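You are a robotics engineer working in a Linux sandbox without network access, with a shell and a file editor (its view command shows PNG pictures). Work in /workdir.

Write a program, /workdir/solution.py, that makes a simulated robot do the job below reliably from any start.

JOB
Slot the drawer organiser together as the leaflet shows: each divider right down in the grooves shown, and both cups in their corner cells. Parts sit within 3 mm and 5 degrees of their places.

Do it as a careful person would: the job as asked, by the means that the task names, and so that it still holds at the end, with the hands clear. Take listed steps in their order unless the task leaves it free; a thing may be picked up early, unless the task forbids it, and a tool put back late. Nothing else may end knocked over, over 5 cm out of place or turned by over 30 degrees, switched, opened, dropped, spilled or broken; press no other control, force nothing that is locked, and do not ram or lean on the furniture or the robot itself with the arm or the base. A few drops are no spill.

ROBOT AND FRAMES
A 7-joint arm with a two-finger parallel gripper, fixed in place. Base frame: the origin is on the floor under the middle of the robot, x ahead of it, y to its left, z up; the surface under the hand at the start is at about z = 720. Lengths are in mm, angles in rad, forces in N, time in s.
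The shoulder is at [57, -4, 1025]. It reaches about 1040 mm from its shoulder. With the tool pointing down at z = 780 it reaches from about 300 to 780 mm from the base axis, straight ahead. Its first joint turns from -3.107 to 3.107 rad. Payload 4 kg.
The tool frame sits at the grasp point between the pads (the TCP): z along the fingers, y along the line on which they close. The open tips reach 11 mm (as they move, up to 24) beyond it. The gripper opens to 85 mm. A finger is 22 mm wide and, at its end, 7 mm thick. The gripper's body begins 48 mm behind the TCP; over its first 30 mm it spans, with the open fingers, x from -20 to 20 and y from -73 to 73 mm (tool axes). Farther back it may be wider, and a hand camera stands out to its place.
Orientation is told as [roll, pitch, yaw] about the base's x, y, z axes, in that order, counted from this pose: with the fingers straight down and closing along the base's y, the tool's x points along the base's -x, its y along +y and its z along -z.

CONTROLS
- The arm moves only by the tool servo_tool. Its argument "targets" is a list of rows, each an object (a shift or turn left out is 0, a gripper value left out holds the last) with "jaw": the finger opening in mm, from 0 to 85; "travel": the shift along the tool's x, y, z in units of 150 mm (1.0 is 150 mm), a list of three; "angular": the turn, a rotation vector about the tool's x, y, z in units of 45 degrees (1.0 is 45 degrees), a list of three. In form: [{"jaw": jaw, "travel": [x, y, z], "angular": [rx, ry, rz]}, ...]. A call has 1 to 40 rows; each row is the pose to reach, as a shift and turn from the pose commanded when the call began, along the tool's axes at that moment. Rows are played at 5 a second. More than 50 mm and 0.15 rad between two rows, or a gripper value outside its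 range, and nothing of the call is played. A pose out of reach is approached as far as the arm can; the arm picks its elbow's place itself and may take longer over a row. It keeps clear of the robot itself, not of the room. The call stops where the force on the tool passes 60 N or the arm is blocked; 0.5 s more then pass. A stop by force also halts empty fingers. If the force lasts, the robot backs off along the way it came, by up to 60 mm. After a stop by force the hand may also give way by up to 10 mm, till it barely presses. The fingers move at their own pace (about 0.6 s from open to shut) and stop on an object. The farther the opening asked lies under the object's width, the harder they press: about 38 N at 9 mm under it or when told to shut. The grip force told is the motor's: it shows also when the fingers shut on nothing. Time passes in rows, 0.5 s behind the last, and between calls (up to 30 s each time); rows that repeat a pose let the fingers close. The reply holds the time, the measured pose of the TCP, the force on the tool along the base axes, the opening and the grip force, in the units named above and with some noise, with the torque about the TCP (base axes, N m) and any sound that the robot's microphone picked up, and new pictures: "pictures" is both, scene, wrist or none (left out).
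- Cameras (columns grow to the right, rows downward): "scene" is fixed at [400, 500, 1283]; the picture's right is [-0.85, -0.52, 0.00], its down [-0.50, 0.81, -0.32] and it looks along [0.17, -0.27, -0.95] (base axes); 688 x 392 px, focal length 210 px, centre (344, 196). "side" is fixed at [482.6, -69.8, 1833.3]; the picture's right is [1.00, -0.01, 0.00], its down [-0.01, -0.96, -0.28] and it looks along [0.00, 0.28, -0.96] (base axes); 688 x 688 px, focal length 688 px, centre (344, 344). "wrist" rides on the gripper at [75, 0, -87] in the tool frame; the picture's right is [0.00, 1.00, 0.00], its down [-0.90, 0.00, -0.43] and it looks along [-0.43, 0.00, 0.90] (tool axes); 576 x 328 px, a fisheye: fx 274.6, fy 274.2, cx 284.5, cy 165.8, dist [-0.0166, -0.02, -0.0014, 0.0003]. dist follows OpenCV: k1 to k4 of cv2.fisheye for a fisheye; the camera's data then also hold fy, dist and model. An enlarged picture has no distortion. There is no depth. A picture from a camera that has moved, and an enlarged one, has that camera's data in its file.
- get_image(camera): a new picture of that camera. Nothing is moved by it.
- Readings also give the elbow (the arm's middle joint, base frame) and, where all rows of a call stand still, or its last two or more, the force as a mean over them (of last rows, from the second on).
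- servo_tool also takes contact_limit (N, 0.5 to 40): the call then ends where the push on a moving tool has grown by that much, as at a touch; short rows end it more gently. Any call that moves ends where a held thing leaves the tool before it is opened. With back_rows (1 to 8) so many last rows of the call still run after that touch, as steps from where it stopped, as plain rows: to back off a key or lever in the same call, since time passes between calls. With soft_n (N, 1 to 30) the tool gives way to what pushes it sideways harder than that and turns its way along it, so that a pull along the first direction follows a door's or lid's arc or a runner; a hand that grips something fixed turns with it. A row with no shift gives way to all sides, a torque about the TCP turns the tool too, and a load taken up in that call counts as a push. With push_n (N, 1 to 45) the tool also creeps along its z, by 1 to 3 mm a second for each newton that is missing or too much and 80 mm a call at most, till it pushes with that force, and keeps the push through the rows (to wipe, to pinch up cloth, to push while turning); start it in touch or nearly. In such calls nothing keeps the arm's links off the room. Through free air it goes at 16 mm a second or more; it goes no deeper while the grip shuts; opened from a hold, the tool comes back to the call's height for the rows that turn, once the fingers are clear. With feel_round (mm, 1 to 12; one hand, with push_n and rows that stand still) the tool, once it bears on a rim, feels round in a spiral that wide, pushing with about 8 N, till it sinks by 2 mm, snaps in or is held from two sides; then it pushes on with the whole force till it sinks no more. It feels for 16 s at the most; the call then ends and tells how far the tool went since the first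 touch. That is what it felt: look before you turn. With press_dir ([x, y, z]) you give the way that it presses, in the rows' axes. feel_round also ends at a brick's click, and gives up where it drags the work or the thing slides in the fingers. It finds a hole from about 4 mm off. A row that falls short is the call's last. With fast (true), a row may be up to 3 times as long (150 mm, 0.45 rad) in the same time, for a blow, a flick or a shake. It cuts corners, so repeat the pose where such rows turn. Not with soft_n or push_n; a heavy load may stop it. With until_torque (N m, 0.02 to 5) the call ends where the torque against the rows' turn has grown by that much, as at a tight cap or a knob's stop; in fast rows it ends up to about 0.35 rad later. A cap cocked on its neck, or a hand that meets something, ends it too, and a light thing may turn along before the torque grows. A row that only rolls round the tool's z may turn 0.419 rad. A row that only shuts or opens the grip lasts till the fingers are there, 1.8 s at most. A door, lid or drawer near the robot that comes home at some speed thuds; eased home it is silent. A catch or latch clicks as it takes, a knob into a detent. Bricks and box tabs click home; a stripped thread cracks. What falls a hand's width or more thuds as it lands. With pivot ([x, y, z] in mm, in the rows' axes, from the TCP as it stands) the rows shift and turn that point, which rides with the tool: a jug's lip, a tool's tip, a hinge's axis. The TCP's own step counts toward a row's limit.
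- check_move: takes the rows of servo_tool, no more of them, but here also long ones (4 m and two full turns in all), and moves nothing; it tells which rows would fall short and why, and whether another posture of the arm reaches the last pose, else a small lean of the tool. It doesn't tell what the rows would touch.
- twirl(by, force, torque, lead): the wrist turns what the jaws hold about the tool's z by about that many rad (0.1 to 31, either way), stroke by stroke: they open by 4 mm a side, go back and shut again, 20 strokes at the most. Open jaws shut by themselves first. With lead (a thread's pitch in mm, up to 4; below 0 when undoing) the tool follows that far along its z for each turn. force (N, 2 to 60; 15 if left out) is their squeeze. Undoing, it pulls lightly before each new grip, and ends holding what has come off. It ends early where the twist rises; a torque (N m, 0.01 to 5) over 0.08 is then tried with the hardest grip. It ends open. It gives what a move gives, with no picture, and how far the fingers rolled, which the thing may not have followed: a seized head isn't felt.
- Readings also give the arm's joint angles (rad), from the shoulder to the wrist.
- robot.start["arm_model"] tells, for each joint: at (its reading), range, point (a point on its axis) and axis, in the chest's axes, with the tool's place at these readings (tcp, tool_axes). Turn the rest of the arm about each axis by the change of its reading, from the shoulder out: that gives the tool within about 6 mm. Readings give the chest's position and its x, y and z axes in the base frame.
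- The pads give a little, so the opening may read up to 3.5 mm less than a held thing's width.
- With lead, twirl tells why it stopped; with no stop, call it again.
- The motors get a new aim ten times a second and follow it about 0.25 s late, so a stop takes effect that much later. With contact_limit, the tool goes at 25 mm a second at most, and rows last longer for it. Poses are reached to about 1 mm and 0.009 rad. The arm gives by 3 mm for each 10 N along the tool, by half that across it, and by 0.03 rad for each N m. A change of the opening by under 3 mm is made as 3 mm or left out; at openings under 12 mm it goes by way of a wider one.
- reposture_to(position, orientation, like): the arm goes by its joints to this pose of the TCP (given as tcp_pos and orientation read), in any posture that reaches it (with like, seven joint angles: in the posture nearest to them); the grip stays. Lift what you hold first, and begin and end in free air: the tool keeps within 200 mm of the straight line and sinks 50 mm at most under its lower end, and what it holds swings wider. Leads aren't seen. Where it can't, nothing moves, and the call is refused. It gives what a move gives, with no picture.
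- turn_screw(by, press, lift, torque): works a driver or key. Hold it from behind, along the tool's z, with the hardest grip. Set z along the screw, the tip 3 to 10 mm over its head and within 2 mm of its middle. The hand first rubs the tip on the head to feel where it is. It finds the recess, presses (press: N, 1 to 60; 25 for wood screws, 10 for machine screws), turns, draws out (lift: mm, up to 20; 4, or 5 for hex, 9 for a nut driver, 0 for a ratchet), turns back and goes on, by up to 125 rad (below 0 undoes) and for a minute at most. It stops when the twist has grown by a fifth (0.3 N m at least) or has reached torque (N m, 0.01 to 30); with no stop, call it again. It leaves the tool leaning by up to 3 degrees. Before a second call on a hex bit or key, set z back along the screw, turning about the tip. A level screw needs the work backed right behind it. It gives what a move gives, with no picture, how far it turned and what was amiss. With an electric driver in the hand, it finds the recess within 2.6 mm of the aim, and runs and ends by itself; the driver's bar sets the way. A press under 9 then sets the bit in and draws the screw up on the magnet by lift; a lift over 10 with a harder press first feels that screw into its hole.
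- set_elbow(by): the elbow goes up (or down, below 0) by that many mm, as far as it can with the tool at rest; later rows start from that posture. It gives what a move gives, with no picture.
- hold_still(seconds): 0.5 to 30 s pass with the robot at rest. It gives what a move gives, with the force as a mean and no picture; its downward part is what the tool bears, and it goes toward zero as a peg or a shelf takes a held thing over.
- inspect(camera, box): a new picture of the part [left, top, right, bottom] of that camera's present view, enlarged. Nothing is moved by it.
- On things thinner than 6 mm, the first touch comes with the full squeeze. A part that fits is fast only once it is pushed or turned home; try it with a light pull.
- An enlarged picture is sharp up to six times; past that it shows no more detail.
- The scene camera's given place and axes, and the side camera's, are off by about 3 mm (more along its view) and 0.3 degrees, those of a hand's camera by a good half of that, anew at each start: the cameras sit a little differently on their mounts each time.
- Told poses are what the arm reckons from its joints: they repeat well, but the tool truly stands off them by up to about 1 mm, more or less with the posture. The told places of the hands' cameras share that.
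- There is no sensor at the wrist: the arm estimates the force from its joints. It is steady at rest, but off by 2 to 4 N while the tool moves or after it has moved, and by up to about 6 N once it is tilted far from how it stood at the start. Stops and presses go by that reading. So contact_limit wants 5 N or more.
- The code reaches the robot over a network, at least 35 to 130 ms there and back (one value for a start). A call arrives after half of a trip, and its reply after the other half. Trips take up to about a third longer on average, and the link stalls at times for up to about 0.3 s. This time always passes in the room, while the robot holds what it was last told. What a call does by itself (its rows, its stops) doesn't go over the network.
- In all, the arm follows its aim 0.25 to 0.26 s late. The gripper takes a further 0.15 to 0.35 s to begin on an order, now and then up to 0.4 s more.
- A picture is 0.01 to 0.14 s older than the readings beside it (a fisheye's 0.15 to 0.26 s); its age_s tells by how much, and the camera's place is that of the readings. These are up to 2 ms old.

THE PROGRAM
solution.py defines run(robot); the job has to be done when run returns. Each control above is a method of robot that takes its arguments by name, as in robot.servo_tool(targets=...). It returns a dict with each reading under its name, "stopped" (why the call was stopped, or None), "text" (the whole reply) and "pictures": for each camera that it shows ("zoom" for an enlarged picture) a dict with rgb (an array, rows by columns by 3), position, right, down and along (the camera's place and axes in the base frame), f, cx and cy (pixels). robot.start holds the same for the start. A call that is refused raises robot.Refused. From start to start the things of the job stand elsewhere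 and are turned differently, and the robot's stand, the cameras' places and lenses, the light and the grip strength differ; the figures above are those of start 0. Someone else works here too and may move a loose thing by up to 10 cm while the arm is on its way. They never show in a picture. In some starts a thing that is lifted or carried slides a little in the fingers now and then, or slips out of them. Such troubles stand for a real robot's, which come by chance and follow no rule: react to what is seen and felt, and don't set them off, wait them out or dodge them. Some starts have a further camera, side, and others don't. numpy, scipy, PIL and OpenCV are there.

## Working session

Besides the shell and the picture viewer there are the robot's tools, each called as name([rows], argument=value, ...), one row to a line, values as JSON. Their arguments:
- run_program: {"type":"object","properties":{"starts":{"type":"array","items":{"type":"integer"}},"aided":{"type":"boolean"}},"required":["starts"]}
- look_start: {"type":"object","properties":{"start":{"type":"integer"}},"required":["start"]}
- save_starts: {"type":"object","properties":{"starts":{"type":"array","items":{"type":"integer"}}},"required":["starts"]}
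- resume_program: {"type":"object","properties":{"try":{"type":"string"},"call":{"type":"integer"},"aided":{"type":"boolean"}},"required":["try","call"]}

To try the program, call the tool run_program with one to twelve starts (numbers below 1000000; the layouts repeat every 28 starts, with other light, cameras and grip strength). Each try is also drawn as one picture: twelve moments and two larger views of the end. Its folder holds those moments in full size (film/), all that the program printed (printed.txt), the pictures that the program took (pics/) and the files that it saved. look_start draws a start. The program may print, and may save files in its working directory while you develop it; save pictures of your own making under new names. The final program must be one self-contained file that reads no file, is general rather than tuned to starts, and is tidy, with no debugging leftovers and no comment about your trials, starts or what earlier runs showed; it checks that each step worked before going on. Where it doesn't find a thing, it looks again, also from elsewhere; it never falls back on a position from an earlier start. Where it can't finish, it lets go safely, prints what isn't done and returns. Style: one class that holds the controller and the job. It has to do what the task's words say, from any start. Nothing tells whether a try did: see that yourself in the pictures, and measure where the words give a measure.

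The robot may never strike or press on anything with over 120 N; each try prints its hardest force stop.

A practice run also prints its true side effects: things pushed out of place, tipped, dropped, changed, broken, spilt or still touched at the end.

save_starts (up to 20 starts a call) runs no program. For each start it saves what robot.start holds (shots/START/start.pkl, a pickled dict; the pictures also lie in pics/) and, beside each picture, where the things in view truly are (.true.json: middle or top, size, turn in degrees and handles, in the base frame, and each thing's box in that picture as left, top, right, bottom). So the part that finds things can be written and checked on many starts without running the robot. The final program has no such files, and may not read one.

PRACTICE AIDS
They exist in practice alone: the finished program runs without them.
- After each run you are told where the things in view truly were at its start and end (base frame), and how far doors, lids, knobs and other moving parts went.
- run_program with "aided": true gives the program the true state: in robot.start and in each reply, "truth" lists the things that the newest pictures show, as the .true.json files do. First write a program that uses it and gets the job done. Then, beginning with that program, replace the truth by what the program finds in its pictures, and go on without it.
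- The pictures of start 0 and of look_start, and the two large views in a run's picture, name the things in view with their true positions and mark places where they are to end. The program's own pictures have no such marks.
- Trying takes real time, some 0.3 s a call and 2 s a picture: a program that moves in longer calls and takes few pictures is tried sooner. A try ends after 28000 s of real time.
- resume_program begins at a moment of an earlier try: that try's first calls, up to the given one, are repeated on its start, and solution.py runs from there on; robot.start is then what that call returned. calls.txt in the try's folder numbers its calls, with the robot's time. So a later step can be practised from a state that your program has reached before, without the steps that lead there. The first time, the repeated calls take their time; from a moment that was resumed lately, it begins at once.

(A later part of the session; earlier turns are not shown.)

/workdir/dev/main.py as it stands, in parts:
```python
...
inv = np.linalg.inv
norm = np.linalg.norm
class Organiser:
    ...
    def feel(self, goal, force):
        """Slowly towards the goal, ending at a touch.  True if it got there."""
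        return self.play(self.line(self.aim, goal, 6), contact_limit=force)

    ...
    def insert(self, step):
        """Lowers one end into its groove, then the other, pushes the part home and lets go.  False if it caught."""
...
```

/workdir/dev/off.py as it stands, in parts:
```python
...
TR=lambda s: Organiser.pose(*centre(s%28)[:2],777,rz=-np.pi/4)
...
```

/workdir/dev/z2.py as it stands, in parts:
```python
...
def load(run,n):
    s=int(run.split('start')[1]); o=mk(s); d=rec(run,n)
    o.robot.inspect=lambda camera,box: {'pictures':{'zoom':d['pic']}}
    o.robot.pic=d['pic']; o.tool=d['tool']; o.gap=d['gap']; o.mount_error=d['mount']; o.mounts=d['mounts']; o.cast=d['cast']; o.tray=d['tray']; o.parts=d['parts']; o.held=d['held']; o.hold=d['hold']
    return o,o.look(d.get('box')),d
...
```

```bash
cd /workdir
grep -E "home|seated|refine (long|cross|short|cup).*\] \[|play.*25|^insert" runs/013_start113/log.txt | cut -c1-165 | sed 's/contact_limit/cl/' | awk '/^insert/{print substr($0,1,30);next} /refine/{n++; if(n%2==0) print; next} {print}' | head -80
```

```text
insert ('long', 0, 33, 0) call
    refine long True q 1.00/103 col 0.90 [1.0 33.0 53.4 | 0.1 2.5 0.08] [0.4 0.8 7.7 | -0.0 -0.2 -0.14]
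    play 30 40 {'cl': 25} stop: None F [-0.1, -0.3, -0.1] gap 10.0 err [0.0 -0.5 -0.2 | -0.0 -0.5 -0.13] q 
    home True [ 0.73 -1.47  0.73 -1.47] seat [-0.0 33.0 0.0 | 0.0 -0.0 0.00]
  seated True [ 0.36 -0.57  0.34 -0.6 ]
insert ('long', 0, -33, 0) cal
    refine long True q 1.00/102 col 0.90 [1.9 -32.7 54.9 | 0.1 2.9 -0.38] [0.2 0.9 6.0 | 0.0 -0.4 0.02]
    play 51 40 {'cl': 25} stop: None F [-0.8, 1.0, 2.4] gap 10.0 err [-1.2 -0.5 -0.6 | 0.2 -0.1 -0.11] q 
    home True [ 0.   -2.74  0.03 -2.71] seat [-0.0 -33.0 0.0 | 0.0 -0.0 0.00]
  seated True [ 0.3  -0.78  0.29 -0.8 ]
insert ('cross', 50.2, 0, 1.57
    refine cross True q 0.98/108 col 0.89 [51.1 2.1 51.7 | -2.1 1.8 89.83] [-13.2 0.8 2.4 | -0.0 1.0 0.02]
    play 72 40 {'cl': 25} stop: None F [-0.6, -0.7, 1.6] gap 8.0 err [0.9 -0.4 0.2 | 0.1 -0.2 -0.30] q 
    home True [-0.58 -0.97 -0.57 -0.96] seat [50.3 0.2 0.0 | 0.0 0.0 90.00]
  seated True [ 1.45 -1.69  1.42 -1.71]
insert ('cross', 112.1, 0, 1.5
    refine cross True q 0.98/108 col 0.89 [111.8 2.1 51.6 | -1.4 1.3 90.21] [-12.9 0.7 2.3 | -0.0 1.8 0.05]
    play 93 40 {'cl': 25} stop: None F [1.0, -1.0, 1.4] gap 8.0 err [0.2 -0.2 -0.5 | 0.0 -0.2 0.16] q 
    home True [-0.5  -0.93 -0.48 -0.91] seat [112.2 0.1 0.0 | 0.0 0.0 90.00]
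  seated True [ 1.33 -1.45  1.33 -1.45]
insert ('short', -115, 66.2, 1
    refine short True q 0.99/45 col 0.90 [-115.1 72.7 49.6 | -7.0 6.7 89.77] [-1.0 0.7 3.0 | 0.0 -0.1 -0.00]
    play 114 40 {'cl': 25} stop: None F [-0.8, -0.9, 0.8] gap 6.0 err [0.0 0.0 -0.3 | 0.1 -0.2 0.12] q 
    home True [-0.58 -0.52 -0.56 -0.51] seat [-115.1 66.3 0.0 | 0.0 0.0 90.00]
  seated True [-0.47 -0.61 -0.45 -0.59]
insert ('short', -60, 66.2, 1.
    refine short True q 1.00/45 col 0.90 [-60.2 72.5 49.5 | -6.6 6.9 89.76] [-0.6 0.7 2.5 | 0.0 0.3 -0.00]
    play 135 40 {'cl': 25} stop: None F [-2.5, -2.5, 1.6] gap 6.0 err [-0.4 0.7 -0.9 | -0.1 0.0 -0.05] q 
    home True [0.14 0.1  0.14 0.1 ] seat [-60.1 66.3 0.0 | 0.0 0.0 90.00]
  seated True [-1.17 -1.12 -1.16 -1.11]
insert ('short', -5, 66.2, 1.5
    refine short True q 1.00/47 col 0.90 [-5.2 71.7 49.1 | -6.9 6.6 89.48] [0.2 0.7 2.9 | 0.0 -0.2 -0.00]
    play 156 40 {'cl': 25} stop: None F [-1.6, -2.9, 1.3] gap 6.0 err [-0.1 0.2 -0.8 | 0.0 -0.2 0.00] q 
    home True [-0.68 -0.76 -0.66 -0.74] seat [-5.0 66.3 0.0 | 0.0 0.0 90.00]
  seated True [-1.12 -1.13 -1.11 -1.11]
insert ('short', -60, 0, 1.570
    refine short True q 1.00/47 col 0.90 [-59.7 6.2 49.2 | -7.1 6.9 89.82] [-0.5 0.6 3.2 | -0.0 -0.4 0.00]
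    play 177 40 {'cl': 25} stop: None F [-0.5, -0.4, 1.3] gap 6.0 err [0.2 0.0 -0.8 | 0.3 0.1 0.10] q 
    home True [-0.46 -0.4  -0.43 -0.37] seat [-60.0 0.4 0.0 | 0.0 0.0 90.00]
  seated True [-0.96 -0.9  -0.93 -0.87]
insert ('short', -115, -66.2, 
    refine short True q 0.97/47 col 0.90 [-115.1 -60.5 50.4 | -7.2 7.4 89.81] [-0.3 0.6 2.6 | 0.0 -0.5 -0.00]
    play 199 40 {'cl': 25} stop: None F [0.0, -0.3, 0.4] gap 6.0 err [0.3 0.2 -0.3 | -0.1 0.0 -0.14] q 
    home True [-0.5  -0.48 -0.52 -0.49] seat [-115.2 -66.0 0.0 | 0.0 0.0 90.00]
  seated True [0.74 0.2  0.72 0.18]
insert ('cup', 143.1, 66, 0) c
    refine cup True q 0.92/260 col 0.93 [146.0 66.7 60.3 | -4.7 -0.0 -179.76] [0.4 0.4 9.3 | -3.7 -3.5 89.80]
    play 218 40 {'cl': 25} stop: None F [-0.8, 0.6, 0.4] gap 51.6 err [-0.1 0.7 -0.3 | -0.0 0.2 0.11] q 
    home True [-0.58 -0.42 -0.73 -0.57] seat [143.4 66.4 14.0 | -0.0 -0.0 180.00]
  seated True [-1.27 -1.57 -1.38 -1.67]
insert ('cup', 143.1, -66, 0) 
    refine cup True q 0.87/260 col 0.93 [142.0 -63.7 60.3 | -2.7 -2.5 -89.83] [0.7 0.4 9.1 | -0.2 0.0 0.03]
    play 238 40 {'cl': 25} stop: None F [0.5, 0.1, 0.5] gap 51.6 err [0.4 0.2 -0.2 | 0.2 0.0 0.13] q 
    home True [-0.47 -0.47 -0.77 -0.77] seat [142.6 -65.7 14.0 | 0.0 0.0 -90.00]
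  seated True [-1.31 -1.3  -1.44 -1.44]
```

```bash
cd /workdir; grep -n "pick ('cup', 143.1, -66" runs/013_start114/log.txt; awk "/pick \('cup', 143.1, 66/{f=1} f" runs/013_start114/log.txt | cut -c1-175 | sed 's/contact_limit/cl/' | head -58
```

```text
252:pick ('cup', 143.1, -66, 0) call 267
pick ('cup', 143.1, 66, 0) call 248
    play 249 19 {} stop: None F [-0.9, -1.4, 1.3] gap 72.0 err [-2.0 0.3 1.1 | 0.1 -0.3 0.15] q [ 0.2  1.2 -0.1  0.5 -0.   1.4  0.6]
  view 74 call 250 tool [345.6 56.2 68.4 | 6.6 6.0 -89.65] trayq 0.66/491 drift [-0.4 0.1 -0.5 | 0.0 -0.0 0.00]
    refine cup True q 0.92/314 col 0.95 [345.2 59.3 9.0 | 0.1 -0.7 179.94] 
    play 252 13 {'cl': 10} stop: None F [-0.1, 0.0, 0.3] gap 72.0 err [-0.1 0.2 -0.0 | 0.2 -0.0 0.27] q 
  picked True 51.5 [1.0 0.0 10.7 | -6.4 -6.4 89.83]
insert ('cup', 143.1, 66, 0) call 254
    play 256 12 {} stop: None F [-1.8, -0.4, 1.9] gap 51.5 err [-0.5 -0.4 1.6 | -0.1 -0.2 -0.01] q [ 0.4  0.9 -0.   1.  -0.1  1.1  0.4]
  view 75 call 257 tool [146.0 64.0 91.8 | 3.8 8.8 -90.01] trayq 0.86/929 drift [-0.6 -0.8 -0.1 | 0.0 0.0 0.04]
    refine cup True q 0.86/265 col 0.93 [145.3 65.8 81.4 | 5.1 0.2 179.65] [0.9 0.7 10.8 | 6.4 -6.4 -89.55]
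    hold True change [-0.7 0.1 -0.1 | -0.0 -0.0 -0.28] now [0.9 0.7 10.8 | 6.4 -6.4 -89.55]
  view 76 call 259 tool [140.3 64.5 71.1 | 9.2 3.8 -89.14] trayq 0.82/683 drift [-0.4 -0.8 -0.3 | 0.0 0.0 0.07]
    refine cup True q 0.90/266 col 0.93 [140.9 66.5 60.9 | -5.3 -0.1 179.91] [0.9 0.7 10.8 | 6.5 -6.5 -89.47]
    hold True change [-0.0 -0.0 0.0 | 0.1 -0.0 -0.08] now [0.9 0.7 10.8 | 6.5 -6.5 -89.47]
    play 261 40 {'cl': 25} stop: None F [-0.5, 0.8, 0.9] gap 51.5 err [-0.6 -0.9 0.4 | 0.3 0.1 -0.20] q 
    play 262 9 {'cl': 12} stop: None F [-1.4, -0.1, 7.0] gap 51.5 err [1.5 -0.9 -3.5 | 0.3 0.4 -0.20] q 
    home True [-0.23  0.01 -0.56 -0.33] seat [143.1 66.4 14.0 | 0.0 -0.0 180.00]
    play 263 3 {} stop: None F [-1.2, -0.4, 2.0] gap 62.8 err [1.4 -0.9 -3.5 | 0.3 0.5 -0.20] q [ 0.5  1.  -0.   1.1 -0.   0.9  0.3]
    play 264 5 {} stop: None F [0.1, 0.6, 0.4] gap 62.8 err [-1.1 -0.2 3.7 | -0.0 -0.0 0.00] q [ 0.5  0.9 -0.   1.1 -0.   1.   0.3]
  view 77 call 267 tool [98.4 32.9 99.4 | 0.1 0.3 -90.30] trayq 0.88/1189 drift [-0.8 -0.5 -0.4 | 0.0 -0.1 0.04]
    refine cup True q 0.84/222 col 0.95 [143.1 66.8 12.7 | 0.1 -0.0 -179.71] 
  seated True [-1.23 -1.3  -1.2  -1.28]
pick ('cup', 143.1, -66, 0) call 267
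  view 78 call 269 tool [-427.9 50.5 43.3 | 9.4 -0.6 -42.14] trayq 0.00/0 drift [-0.0 0.0 -0.0 | 0.0 -0.0 0.00]
    refine cup True q 0.94/314 col 0.95 [-421.1 54.9 1.9 | 4.5 -11.7 -42.62] 
    play 271 13 {'cl': 10} stop: None F [-1.7, -1.2, 0.9] gap 72.5 err [0.3 -0.2 0.4 | 0.0 -0.2 -0.16] q 
  picked True 51.5 [5.5 0.0 -7.6 | -0.0 -11.9 0.00]
insert ('cup', 143.1, -66, 0) call 273
    play 276 31 {} stop: None F [0.3, 1.2, 1.6] gap 51.5 err [-2.0 0.2 0.8 | 0.0 0.1 -0.01] q [ 0.3  0.7 -0.1  1.6 -0.   0.7  0.4]
  view 79 call 277 tool [143.2 -69.0 74.1 | 6.8 6.8 -89.77] trayq 0.84/450 drift [-0.9 -0.5 -0.2 | 0.0 -0.0 0.01]
    refine cup True q 0.90/250 col 0.93 [143.4 -65.1 83.7 | -2.4 -2.5 -90.19] [6.2 0.6 -8.6 | -0.1 -11.7 0.23]
    hold True change [-0.5 0.6 1.2 | 0.1 0.2 -0.25] now [6.2 0.6 -8.6 | -0.1 -11.7 0.23]
  view 80 call 279 tool [142.0 -67.1 51.0 | 6.8 6.8 -89.76] trayq 0.84/354 drift [-0.6 -0.4 -0.2 | 0.0 -0.0 0.01]
    refine cup True q 0.83/247 col 0.93 [142.2 -62.9 60.3 | -2.3 -2.4 -90.16] [6.1 0.6 -8.4 | -0.1 -11.7 0.23]
    hold True change [0.1 0.0 -0.2 | -0.0 0.1 0.00] now [6.1 0.6 -8.4 | -0.1 -11.7 0.23]
    play 281 40 {'cl': 25} stop: None F [-1.1, 0.1, 1.9] gap 51.5 err [-0.5 0.5 -0.3 | 0.3 0.1 0.17] q 
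    play 282 9 {'cl': 12} stop: stopped in row 6: the force on the tool  F [-2.6, 1.0, 1.8] gap 51.5 err [4.4 -0.3 -21.5 | -0.1 -0.0 0.22] q 
    play 283 10 {'cl': 25} stop: None F [-2.0, 3.0, 3.7] gap 51.5 err [0.6 -0.1 -0.8 | 0.1 0.1 -0.28] q 
    play 284 6 {'cl': 12} stop: stopped in row 4: the force on the tool  F [-0.8, -0.1, 2.0] gap 51.5 err [4.2 0.4 -21.7 | 0.0 -0.1 -0.23] q 
    play 285 10 {'cl': 25} stop: None F [-3.6, -0.3, 4.8] gap 51.5 err [0.6 -0.2 -0.8 | 0.0 -0.1 0.17] q 
    play 286 6 {'cl': 12} stop: stopped in row 4: the force on the tool  F [-3.3, 0.6, 4.5] gap 51.5 err [3.9 -1.0 -21.5 | 0.0 -0.1 0.28] q 
    play 287 10 {'cl': 25} stop: None F [-1.2, 1.4, 4.2] gap 51.5 err [1.4 1.0 -1.1 | 0.0 -0.0 -0.17] q 
    home False [18.13 18.14 18.16 18.17] seat [143.1 -65.6 14.0 | -0.0 0.0 -90.00]
NOINSERT ('cup', 143.1, -66) view 80 call 288
insert ('cup', 143.1, -66, 0) call 288
  view 81 call 290 tool [142.8 -67.1 73.5 | 6.5 7.0 -89.84] trayq 0.88/470 drift [-0.7 -0.5 -0.2 | 0.0 -0.0 0.03]
    refine cup True q 0.87/247 col 0.93 [143.0 -63.0 83.0 | -2.6 -2.3 -90.24] [6.2 0.6 -8.7 | -0.2 -11.6 0.23]
    hold True change [-0.0 0.0 0.3 | 0.1 0.0 -0.00] now [6.2 0.6 -8.7 | -0.2 -11.6 0.23]
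  view 82 call 292 tool [142.8 -67.0 51.3 | 6.6 6.5 -89.30] trayq 0.83/355 drift [-0.7 -0.5 -0.4 | 0.0 -0.0 0.05]
    refine cup True q 0.71/243 col 0.93 [142.8 -62.8 61.3 | -2.4 -2.9 -89.80] [6.3 0.6 -9.0 | -0.3 -11.7 0.28]
    hold True change [-0.0 -0.0 0.3 | 0.1 -0.0 -0.06] now [6.3 0.6 -9.0 | -0.3 -11.7 0.28]
    play 294 40 {'cl': 25} stop: None F [-0.2, -0.2, 1.0] gap 51.5 err [0.4 0.2 -0.1 | -0.0 -0.3 -0.04] q 
    play 295 9 {'cl': 12} stop: stopped in row 6: the force on the tool  F [-1.5, 0.5, 2.8] gap 51.5 err [4.7 -0.9 -22.3 | -0.1 -0.1 -0.04] q 
    play 296 10 {'cl': 25} stop: None F [-4.3, 1.5, 4.1] gap 51.5 err [0.4 -0.6 -1.2 | 0.3 0.1 0.07] q 
    play 297 6 {'cl': 12} stop: stopped in row 4: the force on the tool  F [-1.5, 0.9, 4.5] gap 51.5 err [4.1 1.3 -22.5 | -0.1 0.0 0.18] q 
    play 298 10 {'cl': 25} stop: None F [-1.4, -1.1, 5.4] gap 51.5 err [0.7 -0.8 -0.7 | 0.3 -0.1 -0.10] q 
    play 299 6 {'cl': 12} stop: stopped in row 4: the force on the tool  F [-0.8, -1.6, 2.4] gap 51.5 err [4.6 -1.4 -22.1 | 0.0 -0.1 -0.04] q 
    play 300 10 {'cl': 25} stop: None F [-3.6, 1.2, 4.0] gap 51.5 err [0.9 -0.5 -1.3 | 0.4 0.2 -0.04] q 
```

```bash
cd /workdir; awk "/pick \('cross', 112/{f=1} f" runs/013_start114/log.txt | cut -c1-175 | sed 's/contact_limit/cl/' | head -42; grep -B8 -A3 "SLID 18" runs/013_start114/log.txt | cut -c1-175
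```

```text
pick ('cross', 112.1, 0, 1.5707963267948966) call 95
  view 32 call 97 tool [-227.2 12.0 38.5 | -0.3 -0.0 -90.02] trayq 0.77/640 drift [-0.4 -1.1 -0.3 | 0.0 -0.0 0.02]
    refine cross True q 0.93/314 col 0.96 [-228.9 -0.6 -5.8 | 0.1 0.2 89.97] 
    play 99 11 {'cl': 10} stop: None F [0.5, -0.7, 1.4] gap 21.2 err [0.4 0.0 0.6 | -0.3 0.2 0.04] q 
  picked True 8.1 [-12.5 0.0 2.4 | -0.0 -0.2 0.00]
insert ('cross', 112.1, 0, 1.5707963267948966) call 101
  view 33 call 104 tool [113.9 14.9 74.7 | -2.7 -2.8 -89.87] trayq 0.87/800 drift [-0.1 -0.8 0.3 | 0.1 -0.0 0.02]
    refine cross True q 1.00/110 col 0.89 [114.1 1.7 73.9 | -1.6 1.7 90.01] [-13.0 0.9 1.2 | -0.0 1.4 0.05]
    hold True change [-0.1 -1.0 0.0 | -0.0 -0.0 0.00] now [-12.6 1.0 2.4 | 0.0 -0.2 -0.00]
  view 35 call 107 tool [111.6 14.9 52.4 | -2.8 -2.7 -89.86] trayq 0.89/680 drift [-0.3 -1.0 0.6 | 0.1 -0.0 0.01]
    refine cross True q 0.94/108 col 0.89 [111.6 1.5 51.4 | -1.3 1.4 90.07] [-13.0 1.0 1.2 | 0.0 1.8 0.02]
    hold True change [-0.4 0.0 0.0 | -0.0 -0.0 -0.00] now [-13.0 1.0 2.4 | 0.0 -0.2 -0.00]
    play 110 40 {'cl': 25} stop: None F [-1.9, -1.1, 5.2] gap 8.1 err [0.5 -0.7 -1.6 | 0.0 0.7 0.18] q 
    play 111 9 {'cl': 12} stop: stopped in row 6: the force on the tool  F [0.2, -0.5, 2.8] gap 8.1 err [1.1 -0.5 -28.8 | 0.0 0.6 0.18] q 
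    play 112 10 {'cl': 25} stop: None F [-1.7, -0.3, 4.5] gap 8.1 err [-1.2 0.0 -0.7 | 0.1 -0.2 0.18] q 
    play 113 7 {'cl': 12} stop: stopped in row 4: the force on the tool  F [-0.2, 1.6, 3.0] gap 8.1 err [-0.9 0.0 -28.4 | -0.1 -0.4 0.18] q 
    play 114 10 {'cl': 25} stop: None F [-1.2, -2.0, 3.5] gap 8.1 err [0.2 0.1 -0.9 | 0.2 -0.2 -0.22] q 
    play 115 7 {'cl': 12} stop: stopped in row 4: the force on the tool  F [-1.1, -1.6, 2.6] gap 8.1 err [0.6 0.0 -28.4 | 0.1 -0.2 -0.22] q 
    play 116 10 {'cl': 25} stop: None F [1.0, -2.0, 3.4] gap 8.1 err [0.5 -0.3 -1.0 | 0.0 -0.1 0.18] q 
    home False [24.6  24.37 24.61 24.38] seat [112.3 0.1 0.0 | 0.0 -0.0 90.00]
NOINSERT ('cross', 112.1, 0) view 36 call 117
REGRIP ('cross', 112.1, 0) call 117 [-13.0 1.0 2.4 | 0.0 -0.2 -0.00]
  view 37 call 120 tool [176.1 12.8 62.4 | 0.3 0.3 -89.73] trayq 0.67/530 drift [-0.2 -0.5 -0.3 | 0.0 -0.0 -0.01]
    refine cross True q 0.83/106 col 0.89 [176.5 -3.6 62.7 | 6.5 -6.5 90.13] [-16.2 0.9 -0.1 | 0.0 7.9 -0.02]
    hold False change [-3.1 0.1 2.4 | 0.0 -8.1 0.02] now [-16.2 0.9 -0.1 | 0.0 7.9 -0.02]
SLID 38 [-16.2 0.9 -0.1 | 0.0 7.9 -0.02]
    play 123 6 {'cl': 8} stop: stopped in row 5: the force on the tool  F [-0.6, -2.5, 1.9] gap 8.1 err [-1.0 0.2 -14.5 | -0.1 -0.1 0.29] q 
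  regripped [-11.9 0.0 2.6 | -0.0 -0.1 -0.00]
insert ('cross', 112.1, 0, 1.5707963267948966) call 127
  view 39 call 130 tool [112.1 13.4 75.0 | -2.9 -2.8 -89.90] trayq 0.86/808 drift [-0.2 -0.5 0.2 | 0.0 -0.0 0.03]
    refine cross True q 0.98/110 col 0.89 [112.5 1.3 73.5 | -1.9 2.0 89.97] [-11.8 0.9 2.1 | -0.0 1.2 0.05]
    hold True change [0.5 -0.9 0.0 | -0.0 -0.0 -0.00] now [-11.5 0.9 2.6 | -0.0 -0.1 0.00]
  view 41 call 133 tool [112.4 14.9 53.5 | -2.9 -2.8 -89.90] trayq 0.87/681 drift [-0.8 -1.3 0.5 | 0.1 -0.0 0.03]
    refine cross True q 1.00/108 col 0.89 [112.0 1.7 51.7 | -1.4 1.6 90.03] [-12.3 0.9 2.1 | 0.0 1.7 -0.01]
    hold True change [-0.4 -0.0 0.0 | -0.0 -0.0 0.01] now [-11.9 0.9 2.6 | 0.0 -0.1 -0.01]
    play 136 40 {'cl': 25} stop: None F [-2.1, -1.9, 2.2] gap 8.1 err [-0.8 0.1 -0.2 | -0.2 0.1 0.07] q 
    play 137 9 {'cl': 12} stop: None F [-3.5, -2.3, 4.9] gap 8.1 err [-0.6 0.1 -2.9 | -0.3 -0.0 0.07] q 
    home True [-1.   -1.06 -1.04 -1.09] seat [112.2 0.2 0.0 | 0.0 -0.0 90.00]
    play 138 3 {} stop: None F [0.3, -0.4, 1.6] gap 17.9 err [-0.6 -0.0 -3.1 | -0.3 0.1 0.07] q [ 0.5  1.   0.1  1.2 -0.   1.   0.3]
    play 139 7 {} stop: None F [-1.3, 0.9, 0.7] gap 17.9 err [0.6 0.8 2.9 | 0.0 0.0 -0.00] q [ 0.5  0.9  0.1  1.2 -0.   1.1  0.3]
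  view 43 call 142 tool [67.1 0.2 100.0 | -0.1 0.0 -89.83] trayq 0.81/1071 drift [-0.1 -0.9 -0.1 | 0.0 -0.0 0.01]
    refine cross True q 0.82/353 col 0.96 [112.6 0.8 0.4 | -0.2 -0.0 89.92] 
  picked True 9.9 [0.1 0.0 8.9 | -0.0 0.1 -0.00]
insert ('long', 0, -33, 0) call 42
  view 15 call 45 tool [0.9 -32.1 83.5 | 4.1 0.2 179.79] trayq 0.78/550 drift [0.6 0.6 0.3 | -0.0 0.0 -0.02]
    refine long True q 0.84/102 col 0.89 [-0.0 -33.6 72.1 | -0.2 2.7 -0.12] [-1.0 0.9 11.1 | -0.0 -0.1 -0.03]
    hold True change [-0.5 -0.9 0.0 | -0.0 -0.0 0.12] now [-0.4 0.9 8.9 | -0.0 0.1 -0.12]
  view 17 call 48 tool [1.6 -31.5 60.7 | 3.7 -0.2 179.82] trayq 0.79/500 drift [0.5 0.7 0.2 | -0.0 0.0 -0.02]
    refine long True q 0.83/102 col 0.90 [0.9 -33.2 48.3 | 0.1 -0.0 0.09] [-0.8 1.0 12.3 | 0.0 2.4 -0.22]
    hold False change [-0.4 -0.2 -3.3 | -0.0 -2.3 0.10] now [-0.8 1.0 12.3 | 0.0 2.4 -0.22]
SLID 18 [-0.8 1.0 12.3 | 0.0 2.4 -0.22]
NOINSERT ('long', 0, -33) view 18 call 49
REGRIP ('long', 0, -33) call 49 [-0.8 1.0 12.3 | 0.0 2.4 -0.22]
  view 19 call 52 tool [0.5 -98.0 72.9 | 3.7 -0.3 179.83] trayq 0.77/340 drift [0.3 0.4 0.2 | -0.0 0.0 0.00]
```

```bash
cd /workdir; export OMP_NUM_THREADS=1 OPENBLAS_NUM_THREADS=1; cat dev/t4.py; cat > dev/t10.py <<'EOF'
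from off import *
import json
for s in range(28):
    T=TR(s); th={}
    for f in glob.glob(f'shots/{s}/pics/*.true.json'):
        j=json.load(open(f))
        for t in (j if isinstance(j,list) else j['things']): th[(t['name'],tuple(np.round(t.get('middle',t.get('top')),-1)))]=t
    out=[]
    for (n,_),t in th.items():
        p=(inv(T)@np.r_[t.get('middle',t.get('top')),1])[:3]
        if 'cup' in n: out.append('cup(%.0f,%.0f,%.0f) r%.0f'%(*p,norm(np.array(t['middle'][:2])-[60,0])))
        if 'leaflet' in n: out.append('leaf(%.0f,%.0f) %.0f'%(*p[:2],t['turn']+45) if 'turn' in t else str(t))
        if 'long' in n and abs(abs(p[1])-134)>5: out.append('LONG(%.0f,%.0f)'%tuple(p[:2]))
    print(s,T[:2,3].round(),*sorted(out))
EOF
python dev/t10.py | cut -c1-200 | head -3
```

```text
from off import *
import json
RUNS=sorted(glob.glob('runs/00[89]_start*'))
def truecups(s):
    th={}
    for c in ['scene','wrist','side']:
        try: t=json.load(open(f'shots/{s%28}/pics/000_{c}.true.json'))['things']
        except Exception: continue
        for x in t:
            if 'cup' in x['name']: th[tuple(x['centre'])]=x
    return list(th.values())
def surveyed(run,off=None):
    s=int(run.split('start')[1]); run=run[5:]; o=mk(s); n=len(glob.glob(f'runs/{run}/v*.pkl'))
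    vs=[feed(o,run,i) for i in range(n-4,n+1)]
    o.tray=Record(kind='tray',T=TR(s)@o.pose(*np.random.default_rng(s).uniform(-3,3,2)))
    o.calibrate(vs); o.balance(vs)
    return s,o,vs
if __name__=='__main__':
  M=[]
  for run in RUNS:
    s,o,vs=surveyed(run); k=[1,1,1,1e3,1e3,1e3]
    M.append(np.r_[o.twist(o.mount_error)*k,(o.twist(inv(TR(s))@o.tray.T)*k)[[0,1,2,5]],o.tray.quality])
    print(s,M[-1],np.std([o.twist(o.pose())*0+o.twist(inv(v.told@o.mount_error)@v.T)*k for v in vs],0))
  print(np.mean(M,0),np.std(M,0))Traceback (most recent call last):
  File "/workdir/dev/t10.py", line 7, in <module>
    for t in (j if isinstance(j,list) else j['things']): th[(t['name'],tuple(np.round(t.get('middle',t.get('top')),-1)))]=t
                                                                             ~~~~~~~~^^^^^^^^^^^^^^^^^^^^^^^^^^^^^^^^^
    return _wrapfunc(a, 'round', decimals=decimals, out=out)
    return _wrapit(obj, method, *args, **kwds)
    result = getattr(arr, method)(*args, **kwds)
TypeError: unsupported operand type(s) for /: 'NoneType' and 'float'
```

```bash
cd /workdir; export OMP_NUM_THREADS=1 OPENBLAS_NUM_THREADS=1; python - <<'EOF'
import json
j=json.load(open('shots/11/pics/000_scene.true.json'))
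for t in j['things']:
    if 'cup' in t['name'] or 'leaf' in t['name']: print(t)
EOF
cat > dev/t10.py <<'EOF'
from off import *
import json
for s in range(28):
    T=TR(s); th={}
    for f in glob.glob(f'shots/{s}/pics/*.true.json'):
        for t in json.load(open(f))['things']:
            if 'centre' in t: th[(t['name'],tuple(t['centre']))]=t
    out=[]
    for (n,c),t in th.items():
        p=(inv(T)@np.r_[c,1])[:3]
        if 'cup' in n: out.append('c(%.0f,%.0f,%.0f)r%.0f'%(*p,norm(np.array(c[:2])-[60,0])))
        if 'leaflet' in n: out.append('leaf(%.0f,%.0f)'%(*p[:2],))
        if 'long' in n and abs(abs(p[1])-134)>5: out.append('LONG(%.0f,%.0f)'%tuple(p[:2]))
    print(s,T[:2,3].round(),*sorted(out))
EOF
python dev/t10.py | cut -c1-200
```

```text
{'name': 'square cup', 'centre': [399.0, 639.0, 759.0], 'size': [52.0, 52.0, 54.0], 'yaw': -40.0, 'tilt': 0, 'foot_top_z': [732.0, 786.0], 'box': [326, 306, 355, 337]}
{'name': 'square cup', 'centre': [940.0, 80.0, 753.0], 'size': [52.0, 52.0, 54.0], 'yaw': 141.0, 'tilt': 16, 'foot_top_z': [720.0, 786.0], 'box': [12, 218, 62, 246]}
0 [534. 194.] c(-424,79,-25)r596 c(362,109,-18)r807
1 [463. 336.] c(-350,98,-18)r691 c(346,60,-18)r703
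2 [499. 371.] c(-416,55,-23)r727 c(345,60,-18)r745
3 [534. 336.] c(-355,71,-18)r693 c(358,61,-18)r780
4 [534. 336.] c(-340,79,-18)r695 c(379,82,-18)r810
5 [499. 371.] c(-344,82,-18)r718 c(381,71,-18)r773
6 [569. 230.] c(-381,78,-18)r628 c(423,92,-25)r873
7 [499. 371.] c(-386,55,-18)r713 c(418,120,-24)r835
8 [499. 301.] c(-351,109,-18)r681 c(389,94,-18)r785
9 [463. 265.] LONG(7,168) c(-412,73,-23)r630 c(364,83,-18)r722
10 [463. 336.] c(-420,111,-30)r735 c(346,60,-18)r703
11 [569. 301.] c(-360,119,-18)r723 c(418,106,-24)r884
12 [534. 194.] c(-412,81,-23)r594 c(360,118,-18)r812
13 [428. 301.] c(-358,119,-18)r668 c(370,63,-18)r679 leaf(5,343)
14 [534. 336.] c(-419,72,-24)r720 c(387,117,-18)r843
15 [569. 301.] c(-370,64,-18)r674 c(415,101,-23)r877
16 [463. 407.] c(-415,108,-23)r798 c(385,60,-18)r739
17 [499. 371.] c(-417,118,-24)r783 c(360,71,-18)r762
18 [569. 301.] c(-360,69,-18)r676 c(345,60,-18)r802
19 [534. 265.] c(-376,103,-18)r666 c(374,75,-18)r793
20 [499. 301.] c(-346,115,-18)r684 c(364,57,-18)r741
21 [534. 265.] c(-340,110,-18)r661 c(347,85,-18)r783
22 [499. 371.] LONG(-2,168) c(-346,75,-18)r713 c(418,101,-24)r818
23 [499. 230.] c(-376,95,-18)r612 c(420,108,-25)r812
24 [428. 301.] c(-341,105,-18)r648 c(381,72,-18)r693 leaf(102,313)
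25 [534. 265.] c(-337,114,-18)r664 c(368,93,-18)r803
26 [463. 336.] c(-369,116,-18)r715 c(410,69,-22)r748
27 [463. 336.] c(-380,76,-18)r684 c(353,102,-18)r742
```

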